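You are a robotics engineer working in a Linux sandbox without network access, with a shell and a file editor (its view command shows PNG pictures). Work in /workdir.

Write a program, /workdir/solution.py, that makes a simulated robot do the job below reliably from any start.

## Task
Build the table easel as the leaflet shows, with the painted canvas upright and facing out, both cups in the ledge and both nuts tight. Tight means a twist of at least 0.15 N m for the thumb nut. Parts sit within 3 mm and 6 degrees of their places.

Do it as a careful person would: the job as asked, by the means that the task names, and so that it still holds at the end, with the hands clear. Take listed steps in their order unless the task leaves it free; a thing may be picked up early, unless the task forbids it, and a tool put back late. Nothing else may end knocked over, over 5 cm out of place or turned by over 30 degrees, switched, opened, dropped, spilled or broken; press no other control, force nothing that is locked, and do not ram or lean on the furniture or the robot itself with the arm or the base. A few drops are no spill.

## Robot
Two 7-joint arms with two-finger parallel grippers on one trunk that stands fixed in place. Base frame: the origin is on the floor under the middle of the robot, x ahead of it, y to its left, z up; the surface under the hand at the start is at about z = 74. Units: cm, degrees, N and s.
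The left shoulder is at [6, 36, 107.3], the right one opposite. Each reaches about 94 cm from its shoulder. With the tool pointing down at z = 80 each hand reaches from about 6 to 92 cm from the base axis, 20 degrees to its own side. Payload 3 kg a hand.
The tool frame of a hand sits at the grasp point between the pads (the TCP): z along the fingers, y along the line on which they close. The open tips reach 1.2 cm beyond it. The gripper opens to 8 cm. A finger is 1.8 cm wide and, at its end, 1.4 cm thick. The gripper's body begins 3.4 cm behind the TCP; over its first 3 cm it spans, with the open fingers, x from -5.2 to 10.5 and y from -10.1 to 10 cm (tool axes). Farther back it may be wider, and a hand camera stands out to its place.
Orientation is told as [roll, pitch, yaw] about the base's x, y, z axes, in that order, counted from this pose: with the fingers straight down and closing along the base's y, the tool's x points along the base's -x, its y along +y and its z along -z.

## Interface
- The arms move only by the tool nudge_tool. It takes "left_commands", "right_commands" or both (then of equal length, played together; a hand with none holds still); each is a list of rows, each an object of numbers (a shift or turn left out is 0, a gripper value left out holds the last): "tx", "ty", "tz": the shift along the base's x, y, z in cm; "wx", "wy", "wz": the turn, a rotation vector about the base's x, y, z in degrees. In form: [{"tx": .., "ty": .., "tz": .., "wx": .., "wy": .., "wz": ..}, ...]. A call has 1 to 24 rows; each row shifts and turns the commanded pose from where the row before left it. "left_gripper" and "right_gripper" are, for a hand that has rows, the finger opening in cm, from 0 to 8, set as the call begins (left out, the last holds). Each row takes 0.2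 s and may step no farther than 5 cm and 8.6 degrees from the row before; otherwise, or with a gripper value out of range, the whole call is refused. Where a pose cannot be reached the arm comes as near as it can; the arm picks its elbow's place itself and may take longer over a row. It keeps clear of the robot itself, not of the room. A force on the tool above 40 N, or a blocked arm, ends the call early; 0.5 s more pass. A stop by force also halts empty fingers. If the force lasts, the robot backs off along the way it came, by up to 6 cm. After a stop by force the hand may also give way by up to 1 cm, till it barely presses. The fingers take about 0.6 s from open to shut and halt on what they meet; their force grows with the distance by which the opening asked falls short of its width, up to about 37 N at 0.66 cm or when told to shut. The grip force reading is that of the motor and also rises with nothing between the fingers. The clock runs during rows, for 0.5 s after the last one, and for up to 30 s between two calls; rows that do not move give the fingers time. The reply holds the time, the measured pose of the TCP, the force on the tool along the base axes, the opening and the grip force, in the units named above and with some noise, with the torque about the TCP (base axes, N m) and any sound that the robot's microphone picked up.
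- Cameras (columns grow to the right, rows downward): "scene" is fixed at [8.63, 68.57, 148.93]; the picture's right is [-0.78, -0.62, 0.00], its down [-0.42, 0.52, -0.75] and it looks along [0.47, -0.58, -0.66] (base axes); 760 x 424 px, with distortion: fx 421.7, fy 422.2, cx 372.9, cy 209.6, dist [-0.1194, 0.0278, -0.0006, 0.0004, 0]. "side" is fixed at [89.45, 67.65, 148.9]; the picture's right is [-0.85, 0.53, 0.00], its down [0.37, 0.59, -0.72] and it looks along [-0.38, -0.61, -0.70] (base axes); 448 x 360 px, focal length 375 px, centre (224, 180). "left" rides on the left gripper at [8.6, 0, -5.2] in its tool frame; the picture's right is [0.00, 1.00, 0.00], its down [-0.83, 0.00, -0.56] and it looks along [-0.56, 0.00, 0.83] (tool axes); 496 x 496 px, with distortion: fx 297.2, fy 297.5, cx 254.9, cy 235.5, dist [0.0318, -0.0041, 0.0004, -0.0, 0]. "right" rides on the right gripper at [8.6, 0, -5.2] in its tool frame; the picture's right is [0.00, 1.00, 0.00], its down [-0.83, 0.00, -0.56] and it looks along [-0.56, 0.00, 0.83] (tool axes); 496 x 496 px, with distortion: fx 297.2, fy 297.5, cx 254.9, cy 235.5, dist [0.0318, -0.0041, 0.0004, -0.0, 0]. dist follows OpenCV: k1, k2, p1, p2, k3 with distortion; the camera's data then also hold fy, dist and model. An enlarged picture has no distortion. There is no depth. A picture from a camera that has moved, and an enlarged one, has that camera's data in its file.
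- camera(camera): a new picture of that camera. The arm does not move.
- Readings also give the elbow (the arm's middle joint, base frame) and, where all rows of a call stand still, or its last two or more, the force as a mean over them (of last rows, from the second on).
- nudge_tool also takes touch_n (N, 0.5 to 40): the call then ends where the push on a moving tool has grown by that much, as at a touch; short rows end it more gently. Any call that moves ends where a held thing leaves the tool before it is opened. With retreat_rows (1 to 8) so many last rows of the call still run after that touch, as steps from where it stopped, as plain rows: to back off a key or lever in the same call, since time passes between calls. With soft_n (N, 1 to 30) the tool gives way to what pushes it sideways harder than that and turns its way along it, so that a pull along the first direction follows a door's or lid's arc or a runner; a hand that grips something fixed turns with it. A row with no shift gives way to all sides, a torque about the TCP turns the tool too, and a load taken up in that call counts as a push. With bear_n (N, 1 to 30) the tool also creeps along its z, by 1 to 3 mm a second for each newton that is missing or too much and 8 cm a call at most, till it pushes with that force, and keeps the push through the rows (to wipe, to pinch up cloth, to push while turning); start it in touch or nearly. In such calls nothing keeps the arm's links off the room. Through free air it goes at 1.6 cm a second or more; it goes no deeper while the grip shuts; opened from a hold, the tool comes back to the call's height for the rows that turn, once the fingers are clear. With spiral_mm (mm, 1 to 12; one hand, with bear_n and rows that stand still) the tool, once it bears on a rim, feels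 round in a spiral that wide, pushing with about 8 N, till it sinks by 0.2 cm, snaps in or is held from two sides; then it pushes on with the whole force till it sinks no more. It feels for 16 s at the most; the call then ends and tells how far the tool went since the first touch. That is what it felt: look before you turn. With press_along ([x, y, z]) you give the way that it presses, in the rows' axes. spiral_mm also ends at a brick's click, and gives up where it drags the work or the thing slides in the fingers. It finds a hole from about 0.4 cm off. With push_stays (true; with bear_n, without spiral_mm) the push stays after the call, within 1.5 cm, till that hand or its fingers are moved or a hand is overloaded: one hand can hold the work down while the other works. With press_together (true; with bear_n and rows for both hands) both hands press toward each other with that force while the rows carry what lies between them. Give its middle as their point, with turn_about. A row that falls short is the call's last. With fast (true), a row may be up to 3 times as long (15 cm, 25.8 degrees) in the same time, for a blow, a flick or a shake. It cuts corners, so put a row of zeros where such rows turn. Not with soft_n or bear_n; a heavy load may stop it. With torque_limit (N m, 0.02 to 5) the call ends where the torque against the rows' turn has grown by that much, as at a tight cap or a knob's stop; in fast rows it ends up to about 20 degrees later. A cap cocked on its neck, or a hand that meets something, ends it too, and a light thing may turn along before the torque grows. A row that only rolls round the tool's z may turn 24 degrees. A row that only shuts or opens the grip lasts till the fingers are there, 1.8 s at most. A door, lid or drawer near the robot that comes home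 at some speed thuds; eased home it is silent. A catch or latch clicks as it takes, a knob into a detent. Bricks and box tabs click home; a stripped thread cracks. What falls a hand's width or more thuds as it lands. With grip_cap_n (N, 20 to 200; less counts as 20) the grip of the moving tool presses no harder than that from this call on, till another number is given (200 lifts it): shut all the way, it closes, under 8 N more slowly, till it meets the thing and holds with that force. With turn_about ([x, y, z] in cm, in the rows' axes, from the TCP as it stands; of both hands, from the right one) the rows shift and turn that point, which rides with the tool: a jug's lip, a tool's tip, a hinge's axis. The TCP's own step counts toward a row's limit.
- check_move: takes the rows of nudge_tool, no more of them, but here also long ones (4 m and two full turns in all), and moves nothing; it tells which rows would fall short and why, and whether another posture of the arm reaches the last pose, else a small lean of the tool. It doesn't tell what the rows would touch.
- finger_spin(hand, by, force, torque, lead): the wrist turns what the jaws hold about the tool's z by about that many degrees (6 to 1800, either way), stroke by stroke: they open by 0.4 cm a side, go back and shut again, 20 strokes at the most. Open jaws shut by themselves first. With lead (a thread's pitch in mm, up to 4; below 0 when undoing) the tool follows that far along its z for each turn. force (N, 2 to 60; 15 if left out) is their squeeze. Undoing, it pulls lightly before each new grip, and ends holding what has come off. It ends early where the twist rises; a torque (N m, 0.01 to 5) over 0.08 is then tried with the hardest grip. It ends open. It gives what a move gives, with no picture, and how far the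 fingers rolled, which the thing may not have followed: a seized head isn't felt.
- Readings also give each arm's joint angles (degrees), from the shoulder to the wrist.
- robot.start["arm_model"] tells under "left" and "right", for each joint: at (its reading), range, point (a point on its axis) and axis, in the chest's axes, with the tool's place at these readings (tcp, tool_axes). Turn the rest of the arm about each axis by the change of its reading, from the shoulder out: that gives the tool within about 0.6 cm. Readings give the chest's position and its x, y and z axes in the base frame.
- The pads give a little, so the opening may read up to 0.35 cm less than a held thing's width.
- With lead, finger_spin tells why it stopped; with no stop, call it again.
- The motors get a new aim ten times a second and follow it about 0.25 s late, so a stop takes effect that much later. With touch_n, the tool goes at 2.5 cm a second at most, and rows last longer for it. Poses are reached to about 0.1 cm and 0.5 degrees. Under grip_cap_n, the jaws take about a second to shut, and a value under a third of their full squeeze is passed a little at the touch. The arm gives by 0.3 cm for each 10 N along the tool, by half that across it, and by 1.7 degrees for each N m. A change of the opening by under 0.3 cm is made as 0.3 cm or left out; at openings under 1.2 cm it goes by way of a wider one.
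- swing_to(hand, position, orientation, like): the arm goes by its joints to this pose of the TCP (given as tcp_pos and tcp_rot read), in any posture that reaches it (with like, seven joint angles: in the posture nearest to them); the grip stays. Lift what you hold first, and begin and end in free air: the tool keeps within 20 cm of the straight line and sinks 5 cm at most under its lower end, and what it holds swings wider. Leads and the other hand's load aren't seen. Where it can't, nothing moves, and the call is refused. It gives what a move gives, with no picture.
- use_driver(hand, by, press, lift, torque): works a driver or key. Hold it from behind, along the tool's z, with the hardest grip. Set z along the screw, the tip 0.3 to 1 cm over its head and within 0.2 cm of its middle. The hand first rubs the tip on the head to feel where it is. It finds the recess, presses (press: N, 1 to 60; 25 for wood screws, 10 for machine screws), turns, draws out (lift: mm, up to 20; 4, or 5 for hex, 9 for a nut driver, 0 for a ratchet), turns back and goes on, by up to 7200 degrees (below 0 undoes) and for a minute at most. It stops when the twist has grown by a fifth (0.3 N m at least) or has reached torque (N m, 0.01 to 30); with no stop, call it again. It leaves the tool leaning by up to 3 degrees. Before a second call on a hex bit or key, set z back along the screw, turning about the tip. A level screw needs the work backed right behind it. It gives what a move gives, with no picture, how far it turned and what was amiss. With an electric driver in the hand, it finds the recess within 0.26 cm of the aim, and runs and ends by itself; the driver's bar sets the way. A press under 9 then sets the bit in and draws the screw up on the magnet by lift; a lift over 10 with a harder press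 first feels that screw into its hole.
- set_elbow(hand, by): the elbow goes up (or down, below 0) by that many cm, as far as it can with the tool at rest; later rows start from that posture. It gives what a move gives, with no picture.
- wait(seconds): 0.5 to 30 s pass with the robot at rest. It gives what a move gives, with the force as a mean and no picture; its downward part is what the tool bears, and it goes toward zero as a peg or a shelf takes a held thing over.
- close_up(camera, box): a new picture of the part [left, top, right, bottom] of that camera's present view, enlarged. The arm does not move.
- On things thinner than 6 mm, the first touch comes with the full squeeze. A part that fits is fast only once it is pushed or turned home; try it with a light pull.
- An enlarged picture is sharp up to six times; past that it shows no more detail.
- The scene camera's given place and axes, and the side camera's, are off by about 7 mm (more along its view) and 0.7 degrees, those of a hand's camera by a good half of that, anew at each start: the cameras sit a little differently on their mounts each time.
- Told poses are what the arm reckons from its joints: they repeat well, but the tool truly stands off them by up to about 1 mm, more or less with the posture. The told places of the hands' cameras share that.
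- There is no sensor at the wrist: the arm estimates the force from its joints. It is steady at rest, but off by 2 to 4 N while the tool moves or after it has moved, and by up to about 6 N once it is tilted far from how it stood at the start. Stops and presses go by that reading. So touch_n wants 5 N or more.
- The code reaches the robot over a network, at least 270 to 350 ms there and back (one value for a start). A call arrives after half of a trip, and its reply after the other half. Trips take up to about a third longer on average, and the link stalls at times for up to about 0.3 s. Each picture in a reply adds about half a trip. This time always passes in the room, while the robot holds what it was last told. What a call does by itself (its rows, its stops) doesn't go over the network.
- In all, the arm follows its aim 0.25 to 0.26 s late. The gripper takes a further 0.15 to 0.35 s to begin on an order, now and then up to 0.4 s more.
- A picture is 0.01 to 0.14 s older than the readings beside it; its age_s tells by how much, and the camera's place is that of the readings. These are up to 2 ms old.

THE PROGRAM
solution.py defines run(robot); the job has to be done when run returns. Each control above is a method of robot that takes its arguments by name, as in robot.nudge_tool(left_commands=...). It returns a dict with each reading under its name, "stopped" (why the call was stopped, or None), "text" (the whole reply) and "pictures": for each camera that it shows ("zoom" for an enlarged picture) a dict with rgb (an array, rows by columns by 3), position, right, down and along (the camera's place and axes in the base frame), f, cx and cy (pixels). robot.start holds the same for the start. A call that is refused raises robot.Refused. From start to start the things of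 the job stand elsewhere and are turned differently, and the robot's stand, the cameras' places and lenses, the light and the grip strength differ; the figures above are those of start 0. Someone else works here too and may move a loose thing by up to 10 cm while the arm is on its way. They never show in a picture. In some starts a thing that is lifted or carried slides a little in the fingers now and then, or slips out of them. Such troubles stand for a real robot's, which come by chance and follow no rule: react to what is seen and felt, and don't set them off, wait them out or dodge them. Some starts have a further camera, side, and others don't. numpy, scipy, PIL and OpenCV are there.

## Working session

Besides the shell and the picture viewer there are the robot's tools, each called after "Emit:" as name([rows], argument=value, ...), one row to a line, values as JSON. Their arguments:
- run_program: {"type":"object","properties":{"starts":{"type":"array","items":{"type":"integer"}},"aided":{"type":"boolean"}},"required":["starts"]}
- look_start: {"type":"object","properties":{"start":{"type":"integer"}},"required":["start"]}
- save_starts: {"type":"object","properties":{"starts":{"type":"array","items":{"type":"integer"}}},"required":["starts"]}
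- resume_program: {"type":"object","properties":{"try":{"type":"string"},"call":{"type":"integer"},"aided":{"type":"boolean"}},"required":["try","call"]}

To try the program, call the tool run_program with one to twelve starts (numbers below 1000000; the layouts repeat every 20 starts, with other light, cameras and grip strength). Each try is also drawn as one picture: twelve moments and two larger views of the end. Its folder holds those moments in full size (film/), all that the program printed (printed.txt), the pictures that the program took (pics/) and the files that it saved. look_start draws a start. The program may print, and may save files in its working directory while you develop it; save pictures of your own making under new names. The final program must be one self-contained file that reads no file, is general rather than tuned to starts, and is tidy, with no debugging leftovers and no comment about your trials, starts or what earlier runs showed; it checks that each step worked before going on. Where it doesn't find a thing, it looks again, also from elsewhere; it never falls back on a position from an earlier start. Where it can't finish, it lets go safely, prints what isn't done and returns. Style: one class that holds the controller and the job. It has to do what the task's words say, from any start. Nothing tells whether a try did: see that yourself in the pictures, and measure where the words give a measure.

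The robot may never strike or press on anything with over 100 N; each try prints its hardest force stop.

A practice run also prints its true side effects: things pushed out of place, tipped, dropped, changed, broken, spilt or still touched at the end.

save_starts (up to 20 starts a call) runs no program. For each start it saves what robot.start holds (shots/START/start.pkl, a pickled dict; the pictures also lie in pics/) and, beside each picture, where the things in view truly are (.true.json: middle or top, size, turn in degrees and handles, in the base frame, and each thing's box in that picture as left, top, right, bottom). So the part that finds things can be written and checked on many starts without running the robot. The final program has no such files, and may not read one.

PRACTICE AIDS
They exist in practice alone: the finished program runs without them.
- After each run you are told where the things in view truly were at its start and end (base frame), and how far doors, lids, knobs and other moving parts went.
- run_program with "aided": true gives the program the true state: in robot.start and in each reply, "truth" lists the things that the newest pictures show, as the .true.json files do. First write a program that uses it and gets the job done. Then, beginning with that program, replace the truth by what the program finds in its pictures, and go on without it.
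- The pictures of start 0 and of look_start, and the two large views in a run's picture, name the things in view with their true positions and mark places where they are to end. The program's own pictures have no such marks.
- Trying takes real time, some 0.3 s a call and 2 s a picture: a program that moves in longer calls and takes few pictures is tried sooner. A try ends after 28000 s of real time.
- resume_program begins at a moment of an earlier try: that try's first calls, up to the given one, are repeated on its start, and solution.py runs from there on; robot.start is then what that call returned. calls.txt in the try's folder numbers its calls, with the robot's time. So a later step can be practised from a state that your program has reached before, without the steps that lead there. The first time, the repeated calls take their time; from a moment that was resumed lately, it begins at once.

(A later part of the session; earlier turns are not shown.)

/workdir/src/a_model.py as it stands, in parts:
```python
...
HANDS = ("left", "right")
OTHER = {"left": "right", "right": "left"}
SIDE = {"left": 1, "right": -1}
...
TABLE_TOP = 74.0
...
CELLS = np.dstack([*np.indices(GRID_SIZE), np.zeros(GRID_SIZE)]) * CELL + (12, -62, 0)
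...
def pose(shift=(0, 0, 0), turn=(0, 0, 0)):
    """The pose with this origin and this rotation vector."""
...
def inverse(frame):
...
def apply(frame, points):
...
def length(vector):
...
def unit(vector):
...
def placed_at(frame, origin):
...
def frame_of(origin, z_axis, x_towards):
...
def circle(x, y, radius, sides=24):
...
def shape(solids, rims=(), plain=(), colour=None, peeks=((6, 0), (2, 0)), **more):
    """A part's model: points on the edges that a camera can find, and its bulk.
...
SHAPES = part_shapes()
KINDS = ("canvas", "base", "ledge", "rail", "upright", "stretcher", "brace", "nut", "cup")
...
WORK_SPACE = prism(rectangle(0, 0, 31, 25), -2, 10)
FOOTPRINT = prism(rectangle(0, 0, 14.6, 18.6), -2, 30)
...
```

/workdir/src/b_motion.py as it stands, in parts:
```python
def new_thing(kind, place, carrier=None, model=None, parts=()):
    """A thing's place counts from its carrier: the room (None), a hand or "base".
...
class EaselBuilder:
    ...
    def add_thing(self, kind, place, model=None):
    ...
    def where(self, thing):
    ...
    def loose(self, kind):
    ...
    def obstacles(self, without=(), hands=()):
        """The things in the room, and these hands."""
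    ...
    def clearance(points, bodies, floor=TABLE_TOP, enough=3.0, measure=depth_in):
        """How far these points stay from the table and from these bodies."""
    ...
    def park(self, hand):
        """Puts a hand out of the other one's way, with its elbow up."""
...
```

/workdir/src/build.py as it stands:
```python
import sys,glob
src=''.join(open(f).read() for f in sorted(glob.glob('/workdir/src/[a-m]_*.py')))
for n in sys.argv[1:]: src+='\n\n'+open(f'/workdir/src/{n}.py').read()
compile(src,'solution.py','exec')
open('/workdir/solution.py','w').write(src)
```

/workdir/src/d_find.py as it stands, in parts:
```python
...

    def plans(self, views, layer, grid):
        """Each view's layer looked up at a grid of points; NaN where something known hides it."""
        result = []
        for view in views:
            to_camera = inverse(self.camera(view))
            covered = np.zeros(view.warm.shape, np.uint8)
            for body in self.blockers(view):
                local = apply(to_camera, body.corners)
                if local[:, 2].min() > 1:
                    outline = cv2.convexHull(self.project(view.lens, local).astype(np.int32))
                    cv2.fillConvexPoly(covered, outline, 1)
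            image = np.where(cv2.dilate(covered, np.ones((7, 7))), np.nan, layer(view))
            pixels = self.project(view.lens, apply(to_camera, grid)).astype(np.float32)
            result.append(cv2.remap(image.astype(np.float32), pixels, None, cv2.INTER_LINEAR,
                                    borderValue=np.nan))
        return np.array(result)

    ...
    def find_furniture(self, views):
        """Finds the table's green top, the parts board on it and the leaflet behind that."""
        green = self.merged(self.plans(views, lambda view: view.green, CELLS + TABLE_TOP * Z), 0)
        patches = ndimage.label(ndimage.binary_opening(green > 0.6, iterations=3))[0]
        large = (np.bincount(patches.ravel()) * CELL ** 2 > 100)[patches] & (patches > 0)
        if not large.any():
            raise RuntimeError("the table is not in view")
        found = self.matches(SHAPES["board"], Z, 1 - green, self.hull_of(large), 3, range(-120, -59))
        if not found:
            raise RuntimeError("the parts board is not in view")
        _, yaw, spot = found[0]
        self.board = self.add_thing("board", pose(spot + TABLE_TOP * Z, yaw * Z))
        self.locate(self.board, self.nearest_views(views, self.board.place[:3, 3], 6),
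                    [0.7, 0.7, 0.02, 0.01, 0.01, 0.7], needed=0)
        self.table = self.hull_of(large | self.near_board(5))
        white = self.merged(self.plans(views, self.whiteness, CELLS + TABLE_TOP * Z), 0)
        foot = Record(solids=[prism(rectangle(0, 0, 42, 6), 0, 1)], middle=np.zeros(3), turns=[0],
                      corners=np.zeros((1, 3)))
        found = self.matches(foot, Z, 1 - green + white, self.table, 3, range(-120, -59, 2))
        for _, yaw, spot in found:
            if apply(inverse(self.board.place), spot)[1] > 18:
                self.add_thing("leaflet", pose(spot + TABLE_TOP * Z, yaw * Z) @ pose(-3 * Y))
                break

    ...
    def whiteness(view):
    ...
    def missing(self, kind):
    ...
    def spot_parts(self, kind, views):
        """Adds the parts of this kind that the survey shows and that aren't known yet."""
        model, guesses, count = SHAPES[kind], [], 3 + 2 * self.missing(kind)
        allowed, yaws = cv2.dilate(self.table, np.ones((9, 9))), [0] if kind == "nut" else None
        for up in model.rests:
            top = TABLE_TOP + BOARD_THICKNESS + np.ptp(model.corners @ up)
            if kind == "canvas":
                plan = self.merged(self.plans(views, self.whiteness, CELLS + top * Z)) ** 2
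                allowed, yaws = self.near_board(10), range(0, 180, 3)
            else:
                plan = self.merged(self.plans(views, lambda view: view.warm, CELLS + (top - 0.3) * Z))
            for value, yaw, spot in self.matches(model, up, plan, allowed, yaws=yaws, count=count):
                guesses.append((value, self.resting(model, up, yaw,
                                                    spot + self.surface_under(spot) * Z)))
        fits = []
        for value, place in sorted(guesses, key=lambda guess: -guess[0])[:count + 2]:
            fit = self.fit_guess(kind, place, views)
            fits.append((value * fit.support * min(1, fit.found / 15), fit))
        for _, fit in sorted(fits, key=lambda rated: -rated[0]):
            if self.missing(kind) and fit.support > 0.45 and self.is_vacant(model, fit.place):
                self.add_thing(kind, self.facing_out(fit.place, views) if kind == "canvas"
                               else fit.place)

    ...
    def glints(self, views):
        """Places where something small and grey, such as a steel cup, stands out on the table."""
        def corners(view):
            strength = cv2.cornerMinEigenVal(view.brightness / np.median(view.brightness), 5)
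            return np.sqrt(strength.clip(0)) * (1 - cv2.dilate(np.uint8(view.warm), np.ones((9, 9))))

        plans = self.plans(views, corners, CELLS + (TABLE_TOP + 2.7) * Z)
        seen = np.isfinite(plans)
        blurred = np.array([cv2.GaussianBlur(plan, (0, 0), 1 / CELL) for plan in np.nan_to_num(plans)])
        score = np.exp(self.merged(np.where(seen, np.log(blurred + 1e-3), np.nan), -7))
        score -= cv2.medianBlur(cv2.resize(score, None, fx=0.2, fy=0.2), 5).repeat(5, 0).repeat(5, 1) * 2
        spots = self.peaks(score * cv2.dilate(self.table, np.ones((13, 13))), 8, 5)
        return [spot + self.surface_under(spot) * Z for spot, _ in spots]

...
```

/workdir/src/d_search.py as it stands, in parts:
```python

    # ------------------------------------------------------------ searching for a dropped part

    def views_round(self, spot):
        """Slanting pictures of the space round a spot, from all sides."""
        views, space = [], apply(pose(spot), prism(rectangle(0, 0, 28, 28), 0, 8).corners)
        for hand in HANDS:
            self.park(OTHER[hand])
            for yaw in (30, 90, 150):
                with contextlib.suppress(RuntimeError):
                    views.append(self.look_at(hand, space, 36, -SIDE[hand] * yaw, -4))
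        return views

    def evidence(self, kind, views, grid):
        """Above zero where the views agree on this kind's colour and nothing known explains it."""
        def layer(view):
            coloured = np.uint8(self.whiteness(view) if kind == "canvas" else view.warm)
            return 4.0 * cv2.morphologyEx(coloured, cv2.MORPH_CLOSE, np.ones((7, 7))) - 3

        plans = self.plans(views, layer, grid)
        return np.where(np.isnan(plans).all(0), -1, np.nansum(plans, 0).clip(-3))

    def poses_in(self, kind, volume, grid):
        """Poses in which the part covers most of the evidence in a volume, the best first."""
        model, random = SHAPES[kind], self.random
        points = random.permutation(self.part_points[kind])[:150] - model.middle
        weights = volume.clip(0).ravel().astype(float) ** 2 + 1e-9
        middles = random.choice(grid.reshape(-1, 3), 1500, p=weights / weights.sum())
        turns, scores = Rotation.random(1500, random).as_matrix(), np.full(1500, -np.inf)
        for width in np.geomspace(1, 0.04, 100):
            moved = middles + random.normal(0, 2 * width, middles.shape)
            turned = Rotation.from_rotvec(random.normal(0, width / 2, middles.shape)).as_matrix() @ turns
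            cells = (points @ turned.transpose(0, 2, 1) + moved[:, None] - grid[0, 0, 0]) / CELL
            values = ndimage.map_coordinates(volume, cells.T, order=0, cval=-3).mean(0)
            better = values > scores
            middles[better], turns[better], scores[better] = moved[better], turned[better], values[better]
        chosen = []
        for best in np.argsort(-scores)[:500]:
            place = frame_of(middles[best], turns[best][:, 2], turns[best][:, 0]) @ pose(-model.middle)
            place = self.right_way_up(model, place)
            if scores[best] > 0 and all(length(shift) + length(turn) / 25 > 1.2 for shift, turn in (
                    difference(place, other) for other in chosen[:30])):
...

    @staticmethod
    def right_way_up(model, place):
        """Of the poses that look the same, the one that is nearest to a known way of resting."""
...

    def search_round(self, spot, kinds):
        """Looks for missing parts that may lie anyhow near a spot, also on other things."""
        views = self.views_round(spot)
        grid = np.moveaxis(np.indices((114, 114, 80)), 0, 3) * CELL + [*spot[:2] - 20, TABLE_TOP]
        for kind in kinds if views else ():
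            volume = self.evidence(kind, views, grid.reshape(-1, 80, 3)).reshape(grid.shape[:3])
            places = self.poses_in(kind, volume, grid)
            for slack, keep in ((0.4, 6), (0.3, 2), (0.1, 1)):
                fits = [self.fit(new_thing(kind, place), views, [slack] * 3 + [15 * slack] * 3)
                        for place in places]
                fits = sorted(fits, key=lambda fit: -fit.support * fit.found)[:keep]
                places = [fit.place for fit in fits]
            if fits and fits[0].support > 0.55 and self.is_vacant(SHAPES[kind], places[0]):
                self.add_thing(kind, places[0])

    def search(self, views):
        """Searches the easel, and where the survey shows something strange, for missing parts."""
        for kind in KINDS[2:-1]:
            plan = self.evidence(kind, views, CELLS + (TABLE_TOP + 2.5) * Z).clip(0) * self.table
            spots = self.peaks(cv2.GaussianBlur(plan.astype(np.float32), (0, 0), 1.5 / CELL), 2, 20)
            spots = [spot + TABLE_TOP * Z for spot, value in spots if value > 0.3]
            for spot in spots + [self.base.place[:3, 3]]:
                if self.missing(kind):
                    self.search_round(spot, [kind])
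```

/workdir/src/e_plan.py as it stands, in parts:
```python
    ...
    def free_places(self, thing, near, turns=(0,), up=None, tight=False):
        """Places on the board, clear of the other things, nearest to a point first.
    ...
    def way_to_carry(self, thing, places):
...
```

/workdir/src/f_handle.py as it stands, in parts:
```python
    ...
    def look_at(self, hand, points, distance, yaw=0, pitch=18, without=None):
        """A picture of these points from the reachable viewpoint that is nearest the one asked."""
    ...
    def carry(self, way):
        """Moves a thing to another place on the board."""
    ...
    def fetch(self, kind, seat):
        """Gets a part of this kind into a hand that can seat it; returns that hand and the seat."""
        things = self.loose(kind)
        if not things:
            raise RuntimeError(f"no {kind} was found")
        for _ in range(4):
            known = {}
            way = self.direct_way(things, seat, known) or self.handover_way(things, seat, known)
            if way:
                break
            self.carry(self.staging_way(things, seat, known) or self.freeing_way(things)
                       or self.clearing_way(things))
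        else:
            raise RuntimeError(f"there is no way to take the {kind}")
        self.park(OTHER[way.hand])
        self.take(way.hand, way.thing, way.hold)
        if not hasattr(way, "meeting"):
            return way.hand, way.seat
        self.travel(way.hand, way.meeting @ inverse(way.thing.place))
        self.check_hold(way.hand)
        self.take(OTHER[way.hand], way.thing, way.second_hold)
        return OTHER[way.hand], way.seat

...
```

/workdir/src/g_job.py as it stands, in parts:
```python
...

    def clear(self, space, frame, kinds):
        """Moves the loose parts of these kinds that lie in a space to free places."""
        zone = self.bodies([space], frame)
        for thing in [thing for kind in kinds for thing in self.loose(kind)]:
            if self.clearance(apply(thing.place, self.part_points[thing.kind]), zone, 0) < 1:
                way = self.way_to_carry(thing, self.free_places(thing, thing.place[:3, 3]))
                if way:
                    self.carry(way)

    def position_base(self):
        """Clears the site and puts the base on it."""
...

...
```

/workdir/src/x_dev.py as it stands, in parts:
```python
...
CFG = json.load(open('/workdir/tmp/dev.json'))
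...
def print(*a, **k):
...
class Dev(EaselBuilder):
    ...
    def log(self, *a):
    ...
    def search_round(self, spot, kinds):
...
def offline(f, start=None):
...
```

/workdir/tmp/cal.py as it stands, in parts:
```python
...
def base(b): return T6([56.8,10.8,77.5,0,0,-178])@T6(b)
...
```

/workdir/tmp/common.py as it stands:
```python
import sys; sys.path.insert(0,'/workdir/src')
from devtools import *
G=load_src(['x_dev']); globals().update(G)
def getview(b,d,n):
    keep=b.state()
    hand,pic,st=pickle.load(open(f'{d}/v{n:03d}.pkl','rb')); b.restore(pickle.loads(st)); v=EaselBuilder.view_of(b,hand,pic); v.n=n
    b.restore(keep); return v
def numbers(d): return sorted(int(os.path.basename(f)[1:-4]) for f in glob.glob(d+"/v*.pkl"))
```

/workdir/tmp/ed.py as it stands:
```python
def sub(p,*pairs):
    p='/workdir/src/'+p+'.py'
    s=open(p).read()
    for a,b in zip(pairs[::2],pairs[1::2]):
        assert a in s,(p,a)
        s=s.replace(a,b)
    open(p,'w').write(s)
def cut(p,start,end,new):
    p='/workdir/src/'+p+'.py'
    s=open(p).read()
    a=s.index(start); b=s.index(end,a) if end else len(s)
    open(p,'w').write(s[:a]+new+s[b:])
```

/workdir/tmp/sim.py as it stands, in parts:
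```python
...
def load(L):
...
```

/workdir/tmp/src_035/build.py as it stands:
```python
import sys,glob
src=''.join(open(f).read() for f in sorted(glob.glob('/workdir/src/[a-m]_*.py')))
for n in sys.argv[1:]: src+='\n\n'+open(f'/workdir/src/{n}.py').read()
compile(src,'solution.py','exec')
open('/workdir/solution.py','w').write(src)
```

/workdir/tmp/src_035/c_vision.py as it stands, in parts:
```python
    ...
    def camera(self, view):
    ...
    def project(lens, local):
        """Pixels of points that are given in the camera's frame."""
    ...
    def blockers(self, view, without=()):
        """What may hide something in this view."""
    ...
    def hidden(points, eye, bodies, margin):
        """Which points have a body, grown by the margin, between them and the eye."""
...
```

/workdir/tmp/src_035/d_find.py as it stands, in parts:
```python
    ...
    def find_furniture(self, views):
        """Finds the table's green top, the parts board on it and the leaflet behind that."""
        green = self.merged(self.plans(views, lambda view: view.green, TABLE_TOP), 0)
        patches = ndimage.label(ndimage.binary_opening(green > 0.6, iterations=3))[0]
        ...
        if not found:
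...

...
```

View /workdir/tmp/a.png

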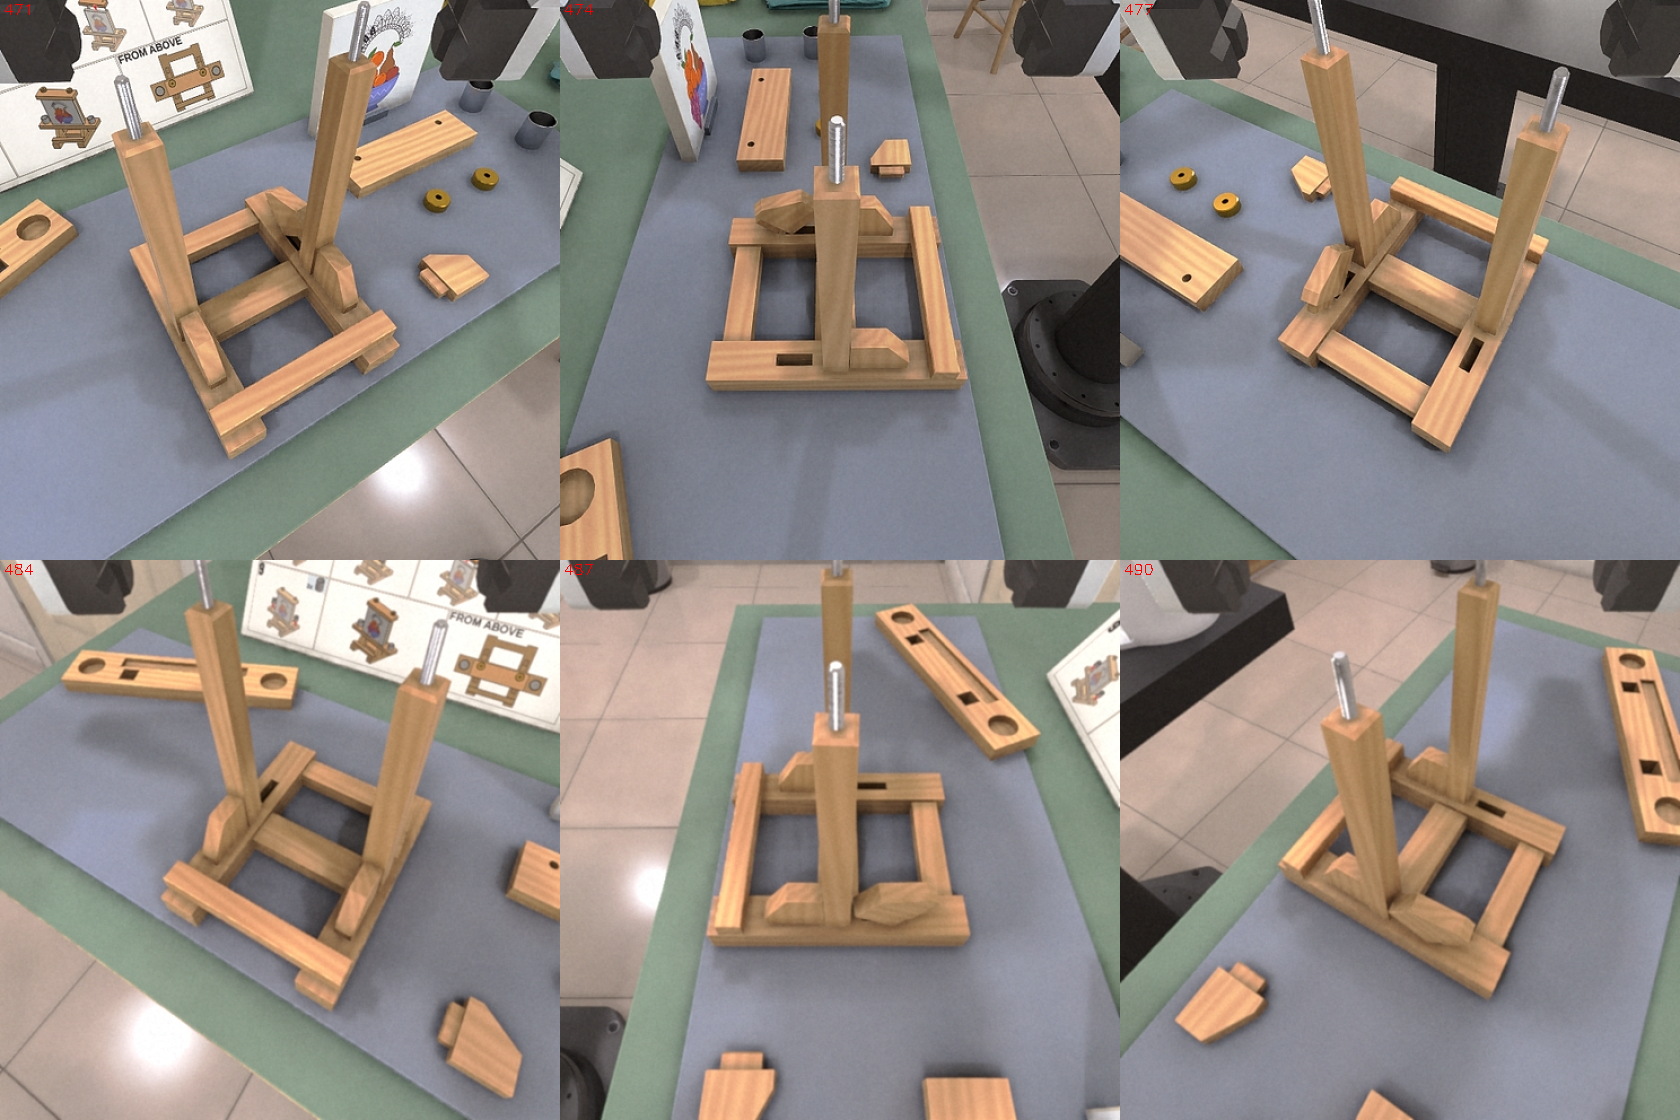

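```bash
cd /workdir && export OMP_NUM_THREADS=1; cat > tmp/srch.py <<'EOF'
# srch.py RUN kind n0 n1 : replays a search offline and draws it
from common import *
d=sorted(glob.glob(f'/workdir/runs/{sys.argv[1]}*'))[-1]; kind=sys.argv[2]
ns=[n for n in numbers(d) if int(sys.argv[3])<n<=int(sys.argv[4])]
b=offline(f'{d}/v{ns[-1]:03d}.pkl'); views=[getview(b,d,n) for n in ns]
v=views[0]; spot=apply(b.camera(v),36*unit([0,-.14,1]))-4*Z
b.views_round=lambda s: views
t0=time.time()
of=b.fit; res=[]
def fit(*a,**k):
    r=of(*a,**k); res.append(r); return r
b.fit=fit
op=b.poses_in
def pi(kind,vol,grid):
    r=op(kind,vol,grid); print('t',time.time()-t0,'pos',(vol>0).sum(),vol.max(),len(r)); pi.r=r; return r
b.poses_in=pi
k=len(b.things)
b.search_round(spot,[kind])
print('t',time.time()-t0,'added',len(b.things)-k)
M=SHAPES[kind].middle
for p,r in list(zip(pi.r,res))[:12]: print(apply(p,M),p[2,:3],'->',apply(r.place,M),r.place[2,:3],'%.2f %.0f'%(r.support,r.found))
for r in res[len(pi.r):]: print('  ->',apply(r.place,M),r.place[2,:3],'%.2f %.0f'%(r.support,r.found),np.array(r.supports))
if res:
  r=max(res[-2:],key=lambda r:r.support*r.found); ims=[]
  for v,m in zip(views,r.marks):
    im=cv2.resize(v.lens['rgb'][:,:,::-1],None,fx=2,fy=2)
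    for u in m.pixels: cv2.circle(im,tuple(np.rint(u*2+.5).astype(int).tolist()),1,(255,0,0),-1)
    c=b.project(v.lens,apply(inverse(b.camera(v))@r.place,M))*2; h=int(max(SHAPES[kind].size*.7,6)*2*v.lens['f']/36)
    im=cv2.getRectSubPix(im,(2*h,2*h),tuple(map(float,c)))
    ims.append(cv2.resize(im[::-1,::-1],(400,400)))
  while len(ims)%3: ims.append(ims[0]*0)
  cv2.imwrite('tmp/a.png',np.vstack([np.hstack(ims[i:i+3]) for i in range(0,len(ims),3)]))
EOF
python3 tmp/srch.py 036 brace 465 490
```

```text
t 3.324422836303711 pos 1680 5.0 30
t 13.050747871398926 added 0
[62.44 13.37 79.83] [-0.38  0.17 -0.91] -> [62.86 13.53 80.27] [-0.24  0.15 -0.96] 0.24 142
[62.24 13.31 79.75] [-0.31 -0.17 -0.94] -> [62.25 13.37 80.11] [-0.22 -0.11 -0.97] 0.32 172
[62.54 13.47 79.65] [ 0.23  0.24 -0.94] -> [62.76 13.74 79.99] [ 0.07  0.29 -0.95] 0.31 179
[62.32 13.6  80.42] [ 0.47 -0.87 -0.17] -> [62.81 13.25 80.11] [ 0.32 -0.95  0.05] 0.28 144
[62.56 13.22 79.44] [ 0.29  0.48 -0.83] -> [62.61 13.59 79.91] [ 0.14  0.37 -0.92] 0.32 181
[63.09 13.49 79.93] [ 0.36 -0.74 -0.57] -> [62.26 13.21 79.57] [ 0.22 -0.74 -0.63] 0.28 154
[61.92 13.14 79.49] [ 0.34  0.74 -0.58] -> [62.61 13.55 79.94] [ 0.23  0.75 -0.62] 0.28 150
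[62.27 13.62 80.22] [-0.37 -0.51 -0.77] -> [62.66 13.26 80.22] [-0.41 -0.38 -0.83] 0.24 130
[62.89 14.41 79.69] [-0.37 -0.15 -0.92] -> [62.3  14.38 80.12] [-0.31  0.05 -0.95] 0.30 145
[62.08 13.35 79.56] [-0.22 -0.46 -0.86] -> [62.75 13.47 79.91] [-0.21 -0.32 -0.93] 0.32 171
[62.18 13.3  79.75] [-0.36 -0.93  0.04] -> [62.44 13.41 80.1 ] [-0.26 -0.89  0.38] 0.28 113
[62.25 13.68 80.05] [ 0.08 -0.   -1.  ] -> [62.23 13.8  80.04] [ 0.03  0.15 -0.99] 0.38 204
  -> [62.18 13.88 80.26] [-0.06  0.18 -0.98] 0.32 168 [0.23 0.24 0.38 0.49 0.35 0.33]
  -> [62.09 13.87 79.62] [ 0.05  0.97 -0.24] 0.41 173 [0.6  0.55 0.4  0.47 0.34 0.31]
  -> [62.66 13.74 79.92] [ 0.08  0.34 -0.94] 0.33 193 [0.3  0.25 0.45 0.21 0.31 0.38]
  -> [62.75 13.81 80.05] [ 0.03  0.29 -0.96] 0.33 196 [0.23 0.26 0.46 0.49 0.28 0.37]
  -> [62.27 13.37 80.15] [-0.22 -0.11 -0.97] 0.32 173 [0.26 0.21 0.4  0.5  0.27 0.38]
  -> [62.8  13.49 79.87] [-0.2  -0.29 -0.94] 0.32 168 [0.3  0.31 0.41 0.31 0.19 0.38]
  -> [62.12 13.84 79.61] [ 0.03  0.97 -0.22] 0.40 168 [0.56 0.54 0.39 0.45 0.35 0.29]
  -> [62.74 13.84 80.07] [ 0.    0.29 -0.96] 0.34 193 [0.23 0.28 0.41 0.59 0.32 0.39]
```

View /workdir/tmp/a.png

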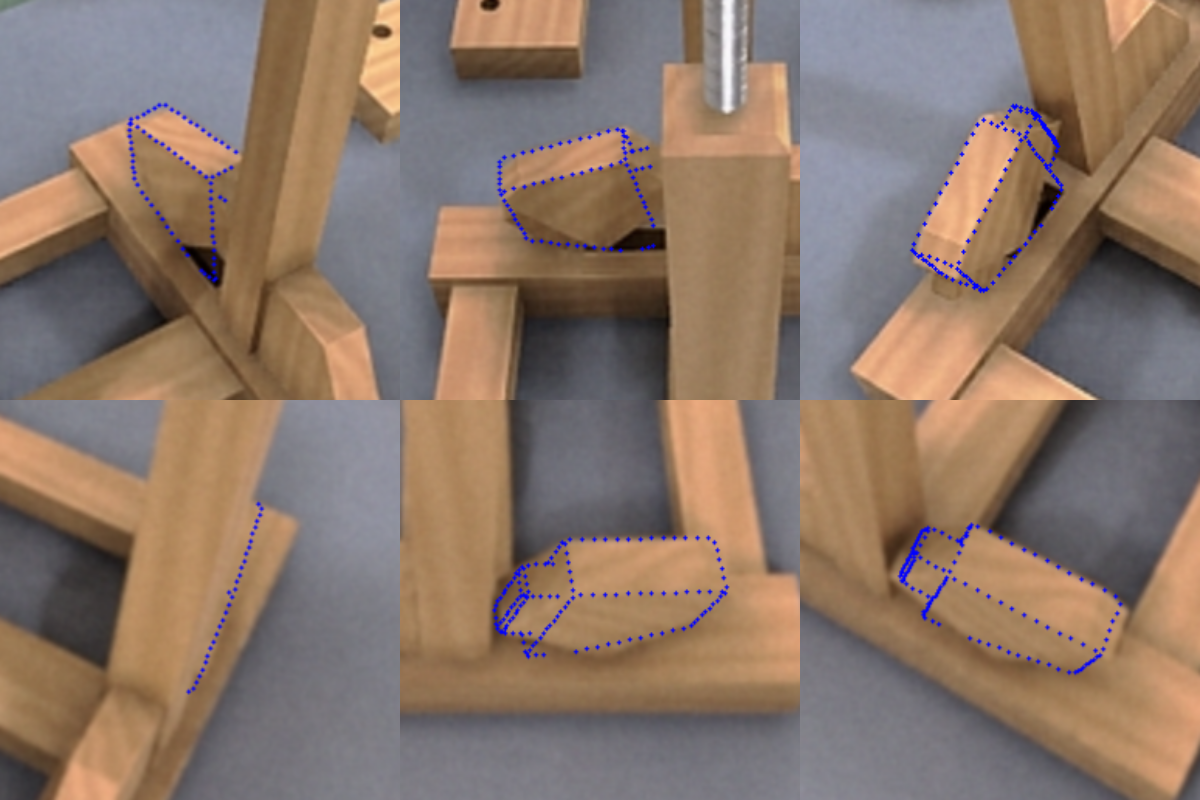

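```bash
cd /workdir && cat > tmp/e.py <<'EOF'
from ed import *
cut('d_find','    def plans(self','    @staticmethod\n    def merged','''    def masked(self, view, layer):
        """A layer of the view with NaN where something known stands."""
        covered = np.zeros(layer.shape, np.uint8)
        for body in self.blockers(view):
            local = apply(inverse(self.camera(view)), body.corners)
            if local[:, 2].min() > 1:
                outline = cv2.convexHull(self.project(view.lens, local).astype(np.int32))
                cv2.fillConvexPoly(covered, outline, 1)
        return np.float32(np.where(cv2.dilate(covered, np.ones((7, 7))), np.nan, layer))

    def look_up(self, view, layer, grid):
        """A layer's values where the view shows a grid of points; NaN outside the picture."""
        pixels = self.project(view.lens, apply(inverse(self.camera(view)), grid))
        return cv2.remap(np.float32(layer), np.float32(pixels), None, cv2.INTER_LINEAR,
                         borderValue=np.nan)

    def plans(self, views, layer, height):
        """Each view's layer laid on the table's grid at a height; NaN where it is hidden."""
        return np.array([self.look_up(view, self.masked(view, layer(view)), CELLS + height * Z)
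                         for view in views])

''')
sub('d_find','CELLS + TABLE_TOP * Z)','TABLE_TOP)','CELLS + top * Z)','top)','CELLS + (top - 0.3) * Z)','top - 0.3)','CELLS + (TABLE_TOP + 2.7) * Z)','TABLE_TOP + 2.7)')
open('/workdir/src/d_search.py','w').write('''
    # ------------------------------------------------------------ searching for a dropped part

    def views_round(self, points, distance):
        """Slanting pictures of these points from all sides."""
        views = []
        for hand in HANDS:
            self.park(OTHER[hand])
            for yaw in (30, 90, 150):
                with contextlib.suppress(RuntimeError):
                    views.append(self.look_at(hand, points, distance, -SIDE[hand] * yaw, -4))
        return views

    def unexplained(self, kind, view):
        """A layer: 1 at this kind's colour, -2 at other colours, 0 where something known is."""
        coloured = np.uint8(self.whiteness(view) if kind == "canvas" else view.warm)
        coloured = cv2.morphologyEx(coloured, cv2.MORPH_CLOSE, np.ones((7, 7)))
        return np.nan_to_num(self.masked(view, 3.0 * coloured - 2))

    def lump(self, kind, views, grid):
        """The points of a grid that make up the largest unknown body of this kind's colour."""
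        flat = grid.reshape(-1, grid.shape[2], 3)
        layers = np.nan_to_num([self.look_up(view, self.unexplained(kind, view), flat) for view in views])
        votes = ((layers > 0).sum(0) * (layers >= 0).all(0)).reshape(grid.shape[:3])
        labels, _ = ndimage.label(votes > 1)
        weights = np.bincount(labels.ravel(), (votes.ravel() - 1).clip(0) ** 2)
        return grid[(labels == weights.argmax()) & (votes > 1)]

    def outline_poses(self, kind, views, lump):
        """Poses in which the part's outline best covers what is unexplained in the views."""
        model, random = SHAPES[kind], self.random
        faces = np.concatenate([body.faces for body in model.solids]) - model.middle
        normals = np.cross(faces[:, 1] - faces[:, 0], faces[:, 2] - faces[:, 0])
        pick = random.choice(len(faces), 250, p=length(normals) / length(normals).sum())
        points = (random.dirichlet((1, 1, 1), 250)[..., None] * faces[pick]).sum(1)
        layers = [cv2.GaussianBlur(self.unexplained(kind, view), (0, 0), 2) for view in views]
        middles, turns = random.choice(lump, 2000), Rotation.random(2000, random).as_matrix()
        scores = np.full(2000, -np.inf)
        for width in np.geomspace(1, 0.04, 90):
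            moved = middles + random.normal(0, 1.5 * width, middles.shape)
            turned = Rotation.from_rotvec(random.normal(0, width / 2, middles.shape)).as_matrix() @ turns
            cloud, values = points @ turned.transpose(0, 2, 1) + moved[:, None], 0
            for view, layer in zip(views, layers):
                facing = np.abs(unit(view.told[:3, 3] - lump.mean(0)) @ turned @ unit(normals[pick]).T)
                values += (np.nan_to_num(self.look_up(view, layer, cloud)) * facing).mean(1)
            better = values > scores
            middles[better], turns[better], scores[better] = moved[better], turned[better], values[better]
            keep = np.argsort(-scores)[:int(0.982 * len(scores))]
            middles, turns, scores = middles[keep], turns[keep], scores[keep]
        return [frame_of(middle, turn[:, 2], turn[:, 0]) @ pose(-model.middle)
                for middle, turn in zip(middles[scores > 0], turns[scores > 0])]

    def identify(self, kind, views, lump):
        """Adds a part of this kind if one, in any pose, fits the lump."""
        model, bodies, places = SHAPES[kind], self.obstacles(), []
        for place in self.outline_poses(kind, views, lump):
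            twins = [place @ pose(turn=turn * Z) for turn in model.turns]
            place = max(twins, key=lambda twin: max(twin[2, :3] @ up for up in model.rests))
            is_new = all(length(shift) + length(turn) / 15 > 1
                         for shift, turn in (difference(place, other) for other in places))
            if len(places) < 30 and is_new and self.clearance(
                    apply(place, self.part_points[kind]), bodies) > -0.5:
                places.append(place)
        for slack, keep in ((0.3, 6), (0.2, 2), (0.1, 1)):
            fits = [self.fit(new_thing(kind, place), views, [slack] * 3 + [15 * slack] * 3)
                    for place in places]
            fits = sorted(fits, key=lambda fit: -fit.support * fit.found)[:keep]
            places = [fit.place for fit in fits]
        if fits and fits[0].support > 0.35:
            self.add_thing(kind, places[0])

    def search(self, survey):
        """Searches the easel, then the table, for missing parts that may lie anyhow."""
        for kind, on_easel in itertools.product(KINDS[2:-1], (True, False)):
            if self.missing(kind):
                if on_easel:
                    space = apply(self.base.place, WORK_SPACE.corners)
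                    views = self.views_round(space, 36)
                    grid = apply(self.base.place, np.moveaxis(np.mgrid[-18:18:0.4, -16:16:0.4, 0:28:0.4], 0, 3))
                else:
                    views = survey
                    grid = apply(self.board.place, np.moveaxis(np.mgrid[-48:48:0.5, -24:20:0.5, 0:6:0.5], 0, 3))
                lump = self.lump(kind, views, grid)
                if len(lump) > 20:
                    self.identify(kind, self.views_round(lump, 28), lump)
''')
cut('x_dev','    def search_round','    def search(','''    def lump(self, kind, views, grid):
        r = super().lump(kind, views, grid); self.log('lump', kind, len(r), r.mean(0).round(1) if len(r) else '', 'views', [v.n for v in views])
        return r
    def identify(self, kind, views, lump):
        k = len(self.things)
        if CFG.get('keep', 1): pickle.dump((kind, [v.n for v in views], lump), open(f'id{self.robot.n}.pkl', 'wb'))
        super().identify(kind, views, lump)
        self.log('identify', kind, [(apply(t.place, t.shape.middle).round(1), t.place[2, :3]) for t in self.things[k:]])
''')
sub('f_handle','''        things = self.loose(kind)
        if not things:
            raise RuntimeError(f"no {kind} was found")
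        for _ in range(4):
            known = {}
''','''        if not self.loose(kind):
            raise RuntimeError(f"no {kind} was found")
        for _ in range(4):
            things, known = self.loose_in(FOOTPRINT, self.base.place, [kind]) or self.loose(kind), {}
''')
cut('g_job','    def clear(self','    def position_base','''    def loose_in(self, space, frame, kinds):
        zone = self.bodies([space], frame)
        return [thing for kind in kinds for thing in self.loose(kind)
                if self.clearance(apply(thing.place, self.part_points[kind]), zone, 0) < 1]

    def clear(self, space, frame, kinds):
        """Moves the loose parts of these kinds that lie in a space to free places."""
        for thing in self.loose_in(space, frame, kinds):
            way = self.way_to_carry(thing, self.free_places(thing, thing.place[:3, 3]))
            if way:
                self.carry(way)

''')
EOF
cd tmp && python3 e.py && cd .. && python3 src/build.py x_dev x_run1 && cat > tmp/srch.py <<'EOF'
# srch.py RUN n : replays an identify offline and draws it
from common import *
d=sorted(glob.glob(f'/workdir/runs/{sys.argv[1]}*'))[-1]
if len(sys.argv)>3:
    kind=sys.argv[2]; ns=[n for n in numbers(d) if int(sys.argv[3])<n<=int(sys.argv[4])]; lump=None
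else: kind,ns,lump=pickle.load(open(f'{d}/id{sys.argv[2]}.pkl','rb'))
b=offline(f'{d}/v{ns[-1]:03d}.pkl'); views=[getview(b,d,n) for n in ns]
b.random=np.random.default_rng(int(os.environ.get('SEED',0)))
t0=time.time()
if lump is None: lump=b.lump(kind,views,apply(b.base.place, np.moveaxis(np.mgrid[-18:18:0.4, -16:16:0.4, 0:28:0.4], 0, 3)))
of=b.fit; res=[]; ins=[]
def fit(*a,**k):
    r=of(*a,**k); res.append(r); ins.append(a[0].place); return r
b.fit=fit
op=b.outline_poses
def pi(*a):
    r=op(*a); print('t',time.time()-t0,len(r)); return r
b.outline_poses=pi
k=len(b.things)
b.identify(kind,views,lump)
print('t',time.time()-t0,'added',len(b.things)-k,'fits',len(res))
M=SHAPES[kind].middle
for p,r in list(zip(ins,res))[:int(os.environ.get('N',8))]: print(apply(p,M),p[2,:3],'->',apply(r.place,M),r.place[2,:3],'%.2f %.0f'%(r.support,r.found))
for r in res[-8:]: print('  ->',apply(r.place,M),r.place[2,:3],'%.2f %.0f'%(r.support,r.found),np.array(r.supports))
if res:
  r=max(res[-2:],key=lambda r:r.support*r.found); ims=[]
  for v,m in zip(views,r.marks):
    im=cv2.resize(v.lens['rgb'][:,:,::-1],None,fx=2,fy=2)
    for u in m.pixels: cv2.circle(im,tuple(np.rint(u*2+.5).astype(int).tolist()),2,(255,0,0),-1)
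    loc=apply(inverse(b.camera(v))@r.place,M); c=b.project(v.lens,loc)*2; h=int(max(SHAPES[kind].size*.7,5)*2*v.lens['f']/loc[2])
    im=cv2.getRectSubPix(im,(2*h,2*h),tuple(map(float,c)))
    ims.append(cv2.resize(im[::-1,::-1],(300,300),interpolation=cv2.INTER_AREA))
  cv2.imwrite('tmp/a.png',np.hstack(ims))
EOF
export OMP_NUM_THREADS=1; python3 tmp/srch.py 036 brace 465 490
```

```text
t 10.059311866760254 368
t 23.18057918548584 added 1 fits 38
[62.12 13.49 79.86] [ 0.23  0.13 -0.96] -> [62.2  13.75 80.02] [ 0.05  0.17 -0.98] 0.36 196
[62.34 13.8  79.67] [ 0.02 -0.   -1.  ] -> [62.28 13.8  80.05] [ 0.02  0.12 -0.99] 0.36 194
[62.16 13.5  79.82] [ 0.2   0.34 -0.92] -> [62.71 13.7  79.94] [ 0.09  0.32 -0.94] 0.32 187
[62.25 13.79 79.84] [-0.03 -0.04 -1.  ] -> [62.28 13.78 80.09] [-0.03 -0.08 -1.  ] 0.32 165
[62.55 13.43 79.72] [-0.21  0.15 -0.97] -> [62.8  13.62 80.08] [-0.15  0.16 -0.97] 0.26 150
[62.37 14.1  79.83] [-0.14  0.08 -0.99] -> [62.09 13.89 80.27] [-0.07  0.17 -0.98] 0.32 168
[62.05 13.48 79.8 ] [ 0.23  0.46 -0.86] -> [62.49 13.55 79.92] [ 0.15  0.41 -0.9 ] 0.33 183
[62.18 13.84 79.66] [ 0.03  0.16 -0.99] -> [62.29 13.89 80.06] [-0.    0.11 -0.99] 0.29 161
  -> [62.2  13.81 80.04] [ 0.02  0.16 -0.99] 0.37 197 [0.44 0.31 0.35 0.46 0.38 0.39]
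  -> [62.22 13.88 80.2 ] [-0.04  0.15 -0.99] 0.32 172 [0.27 0.23 0.39 0.43 0.32 0.35]
  -> [62.21 13.87 80.23] [-0.05  0.16 -0.99] 0.31 167 [0.23 0.24 0.39 0.46 0.31 0.34]
  -> [62.71 13.95 80.07] [-0.05  0.29 -0.95] 0.35 199 [0.26 0.29 0.46 0.45 0.37 0.35]
  -> [62.4  13.53 79.95] [ 0.16  0.44 -0.88] 0.34 199 [0.4  0.31 0.48 0.27 0.3  0.27]
  -> [62.67 13.97 80.07] [-0.06  0.31 -0.95] 0.34 192 [0.25 0.24 0.44 0.43 0.38 0.36]
  -> [62.2  13.78 80.03] [ 0.03  0.17 -0.99] 0.36 197 [0.44 0.29 0.34 0.36 0.37 0.39]
  -> [62.73 13.95 80.06] [-0.05  0.29 -0.96] 0.35 199 [0.27 0.29 0.46 0.45 0.37 0.35]
```

View /workdir/tmp/a.png

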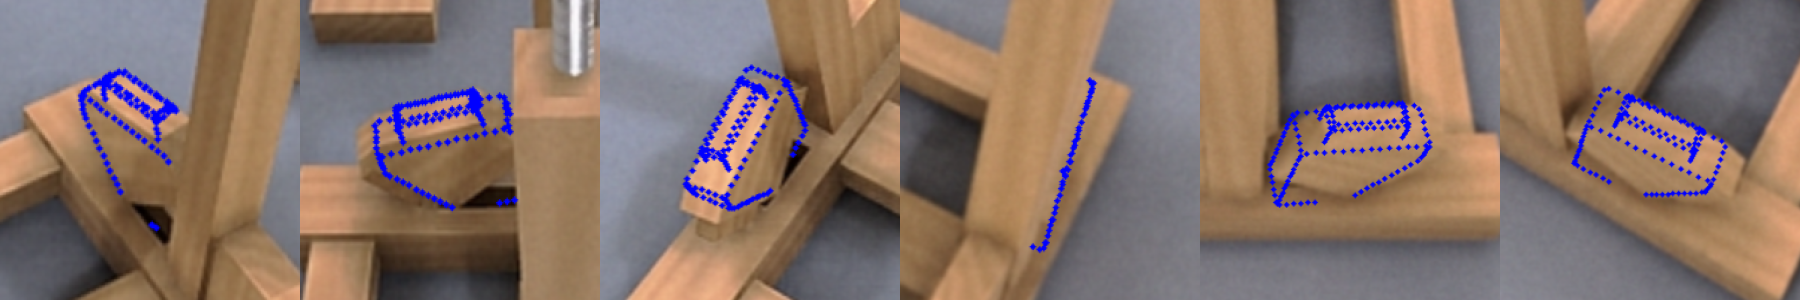

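```bash
cd /workdir && export OMP_NUM_THREADS=1; cat > tmp/q.py <<'EOF'
from common import *
d='/workdir/runs/036_start142'
ns=[471,474,477,484,487,490]
b=offline(f'{d}/v490.pkl'); views=[getview(b,d,n) for n in ns]
ims=[[],[]]
for v in views:
    loc=apply(inverse(b.camera(v)),[62.2,13.8,79.8]); c=b.project(v.lens,loc); h=int(5*v.lens['f']/loc[2])
    u=b.unexplained('brace',v)
    for k,im in enumerate((np.ascontiguousarray(v.lens['rgb'][:,:,::-1]),np.uint8(np.dstack([u*80+170]*3)))):
        im=cv2.getRectSubPix(im,(2*h,2*h),tuple(map(float,c)))
        ims[k].append(cv2.resize(im[::-1,::-1],(300,300),interpolation=cv2.INTER_CUBIC))
cv2.imwrite('tmp/a.png',np.vstack([np.hstack(i) for i in ims]))
EOF
python3 tmp/q.py
```

```text
(no output)
```

View /workdir/tmp/a.png

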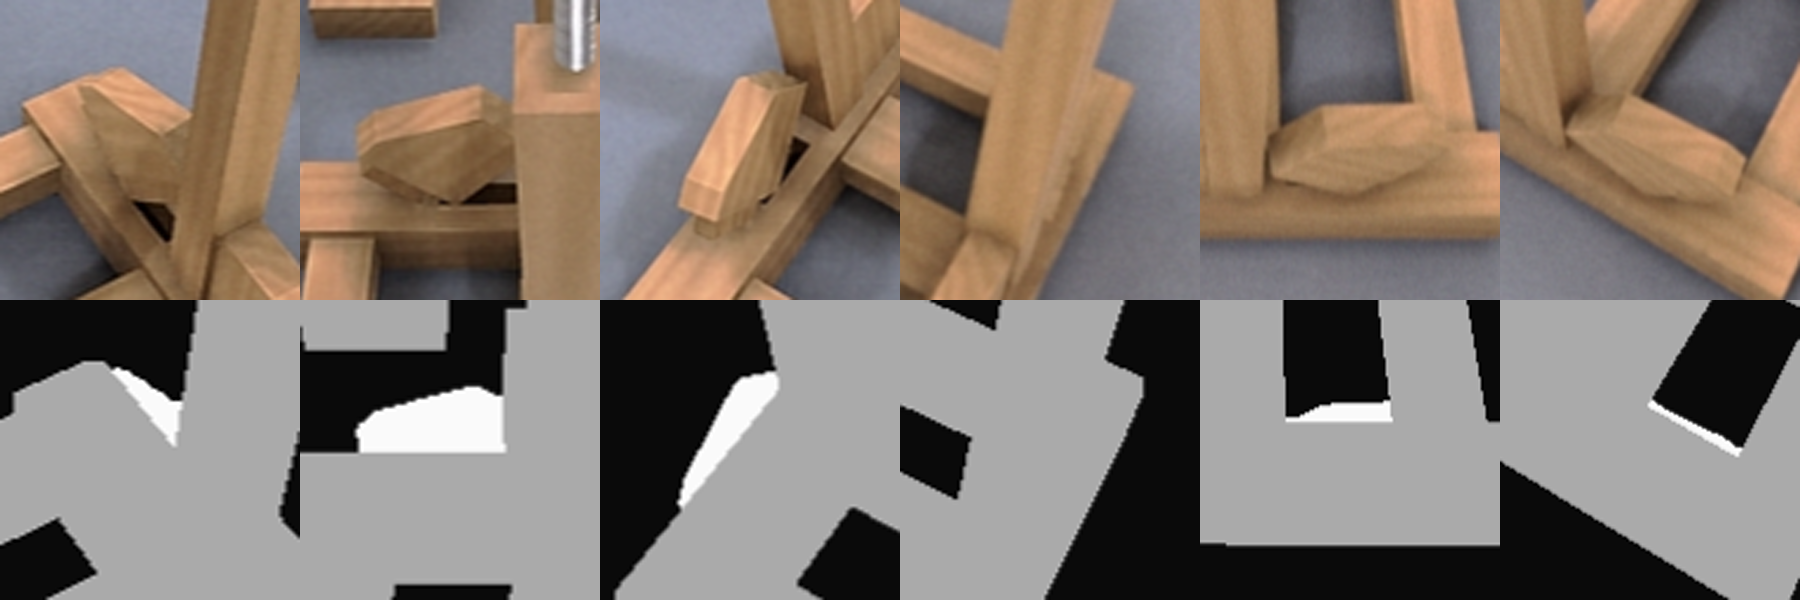

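```bash
cd /workdir && export OMP_NUM_THREADS=1; cat > tmp/q.py <<'EOF'
from common import *
d='/workdir/runs/036_start142'
ns=[471,474,477,484,487,490]
b=offline(f'{d}/v490.pkl'); views=[getview(b,d,n) for n in ns]
M=SHAPES['brace'].middle
t0=time.time()
for flip in (0,180):
  for a in range(0,360,20):
    R=b.base.place@pose(turn=flip*Z)@pose(turn=a*X)
    p=placed_at(R,np.array([62.3,13.8,79.6]))@pose(-M)
    r=b.fit(new_thing('brace',p),views,[.4]*3+[6]*3)
    print(flip,a,apply(r.place,M),r.place[2,:3],'%.2f %.0f'%(r.support,r.found),np.array(r.supports),'%.2f'%b.clearance(apply(r.place,b.part_points['brace']),b.obstacles()))
print(time.time()-t0)
EOF
python3 tmp/q.py | sort -k1,1 | awk '1' | cut -c1-130
```

```text
0 0 [61.3  13.84 79.34] [-0.05 -0.08  1.  ] 0.43 119 [0.44 0.42 0.32 0.57 0.54 0.38] -0.85
0 100 [62.61 13.84 79.56] [-0.    0.98  0.18] 0.42 172 [0.5  0.39 0.37 0.59 0.42 0.4 ] -0.43
0 120 [62.67 13.97 79.94] [ 0.03  0.78 -0.62] 0.25 131 [0.24 0.15 0.32 0.48 0.22 0.26] 0.11
0 140 [62.43 13.91 80.11] [-0.01  0.43 -0.9 ] 0.29 165 [0.17 0.22 0.45 0.25 0.29 0.27] 0.09
0 160 [62.68 13.82 80.05] [ 0.02  0.32 -0.95] 0.35 205 [0.23 0.22 0.49 0.58 0.36 0.37] -0.04
0 180 [62.23 13.8  80.04] [ 0.03  0.14 -0.99] 0.38 204 [0.43 0.31 0.38 0.45 0.36 0.4 ] -0.11
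0 20 [61.89 13.81 79.17] [-0.01  0.08  1.  ] 0.30 94 [0.24 0.22 0.23 0.51 0.44 0.24] -1.01
0 200 [62.07 13.75 79.98] [ 0.04 -0.12 -0.99] 0.22 109 [0.22 0.16 0.26 0.52 0.16 0.2 ] -0.39
0 220 [61.61 13.94 79.57] [-0.07 -0.62 -0.78] 0.25 103 [0.32 0.23 0.25 0.15 0.2  0.27] -1.16
0 240 [61.81 13.85 79.59] [-0.05 -0.94 -0.33] 0.36 144 [0.34 0.37 0.39 0.45 0.33 0.35] -0.89
0 260 [62.05 13.55 79.65] [ 0.07 -0.97 -0.23] 0.33 138 [0.47 0.33 0.34 0.42 0.26 0.3 ] -0.66
0 280 [62.2  13.78 80.17] [ 0.   -0.94  0.34] 0.37 142 [0.43 0.44 0.41 0.61 0.26 0.35] 0.03
0 300 [62.17 13.76 80.16] [ 0.01 -0.93  0.36] 0.37 144 [0.44 0.45 0.39 0.54 0.28 0.35] 0.01
0 320 [61.99 13.77 80.01] [ 0.01 -0.61  0.79] 0.44 153 [0.39 0.37 0.53 0.69 0.25 0.49] -0.33
0 340 [61.98 13.81 79.85] [ 0.06 -0.58  0.82] 0.42 146 [0.44 0.4  0.5  0.27 0.33 0.52] -0.51
0 40 [62.51 13.82 79.6 ] [-0.04  0.91  0.42] 0.40 147 [0.31 0.37 0.39 0.42 0.46 0.41] -0.61
0 60 [62.6  13.82 79.44] [0.   0.95 0.3 ] 0.41 162 [0.5  0.42 0.42 0.63 0.34 0.38] -0.66
0 80 [62.59 13.83 79.55] [-0.    0.98  0.21] 0.41 173 [0.56 0.37 0.39 0.63 0.4  0.36] -0.47
180 0 [61.47 13.87 79.41] [ 0.07 -0.02  1.  ] 0.30 80 [0.28 0.37 0.27 0.48 0.35 0.21] -0.73
180 100 [62.1  13.8  79.62] [ 0.01  0.98 -0.22] 0.40 167 [0.55 0.5  0.34 0.6  0.34 0.35] 0.02
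180 120 [62.09 13.88 79.63] [ 0.05  0.97 -0.24] 0.40 169 [0.58 0.55 0.39 0.44 0.33 0.3 ] 0.03
180 140 [61.85 13.86 79.51] [ 0.    0.7  -0.71] 0.26 122 [0.32 0.21 0.22 0.41 0.25 0.3 ] -0.12
180 160 [62.06 13.78 79.94] [-0.01  0.3  -0.95] 0.28 146 [0.19 0.2  0.37 0.71 0.19 0.27] -0.16
180 180 [62.27 13.79 80.08] [-0.03 -0.08 -1.  ] 0.31 161 [0.27 0.19 0.38 0.6  0.28 0.35] -0.21
180 20 [62.2  13.88 79.12] [0.04 0.35 0.94] 0.36 108 [0.47 0.35 0.42 0.46 0.27 0.28] -1.22
180 200 [62.75 13.84 80.06] [-0.   -0.29 -0.96] 0.34 185 [0.21 0.25 0.48 0.73 0.29 0.35] -0.55
180 220 [62.74 13.89 80.08] [ 0.02 -0.29 -0.96] 0.34 190 [0.22 0.29 0.46 0.68 0.32 0.35] -0.55
180 240 [62.87 13.97 79.78] [-0.05 -0.85 -0.52] 0.20 107 [0.21 0.15 0.19 0.55 0.18 0.2 ] -0.99
180 260 [62.73 13.79 79.41] [-0.02 -1.    0.04] 0.31 132 [0.41 0.36 0.26 0.51 0.24 0.29] -0.41
180 280 [62.44 13.97 79.79] [ 0.02 -0.93  0.36] 0.36 147 [0.41 0.35 0.35 0.12 0.33 0.42] -0.37
180 300 [62.68 13.85 80.07] [-0.   -0.73  0.68] 0.69 268 [0.68 0.75 0.74 0.67 0.7  0.59] -0.14
180 320 [62.68 13.85 80.07] [-0.   -0.73  0.68] 0.69 269 [0.69 0.77 0.74 0.67 0.7  0.58] -0.14
180 340 [62.68 13.85 80.07] [-0.   -0.73  0.68] 0.70 271 [0.69 0.76 0.74 0.67 0.7  0.61] -0.14
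180 40 [61.91 13.84 79.15] [0.02 0.44 0.9 ] 0.36 103 [0.49 0.46 0.42 0.48 0.21 0.22] -1.19
180 60 [62.11 13.71 79.65] [-0.01  0.97  0.24] 0.36 135 [0.28 0.27 0.4  0.65 0.35 0.29] -0.40
180 80 [61.57 13.66 79.53] [-0.01  1.   -0.03] 0.33 100 [0.34 0.29 0.3  0.52 0.31 0.32] -0.21
9.916815757751465
```

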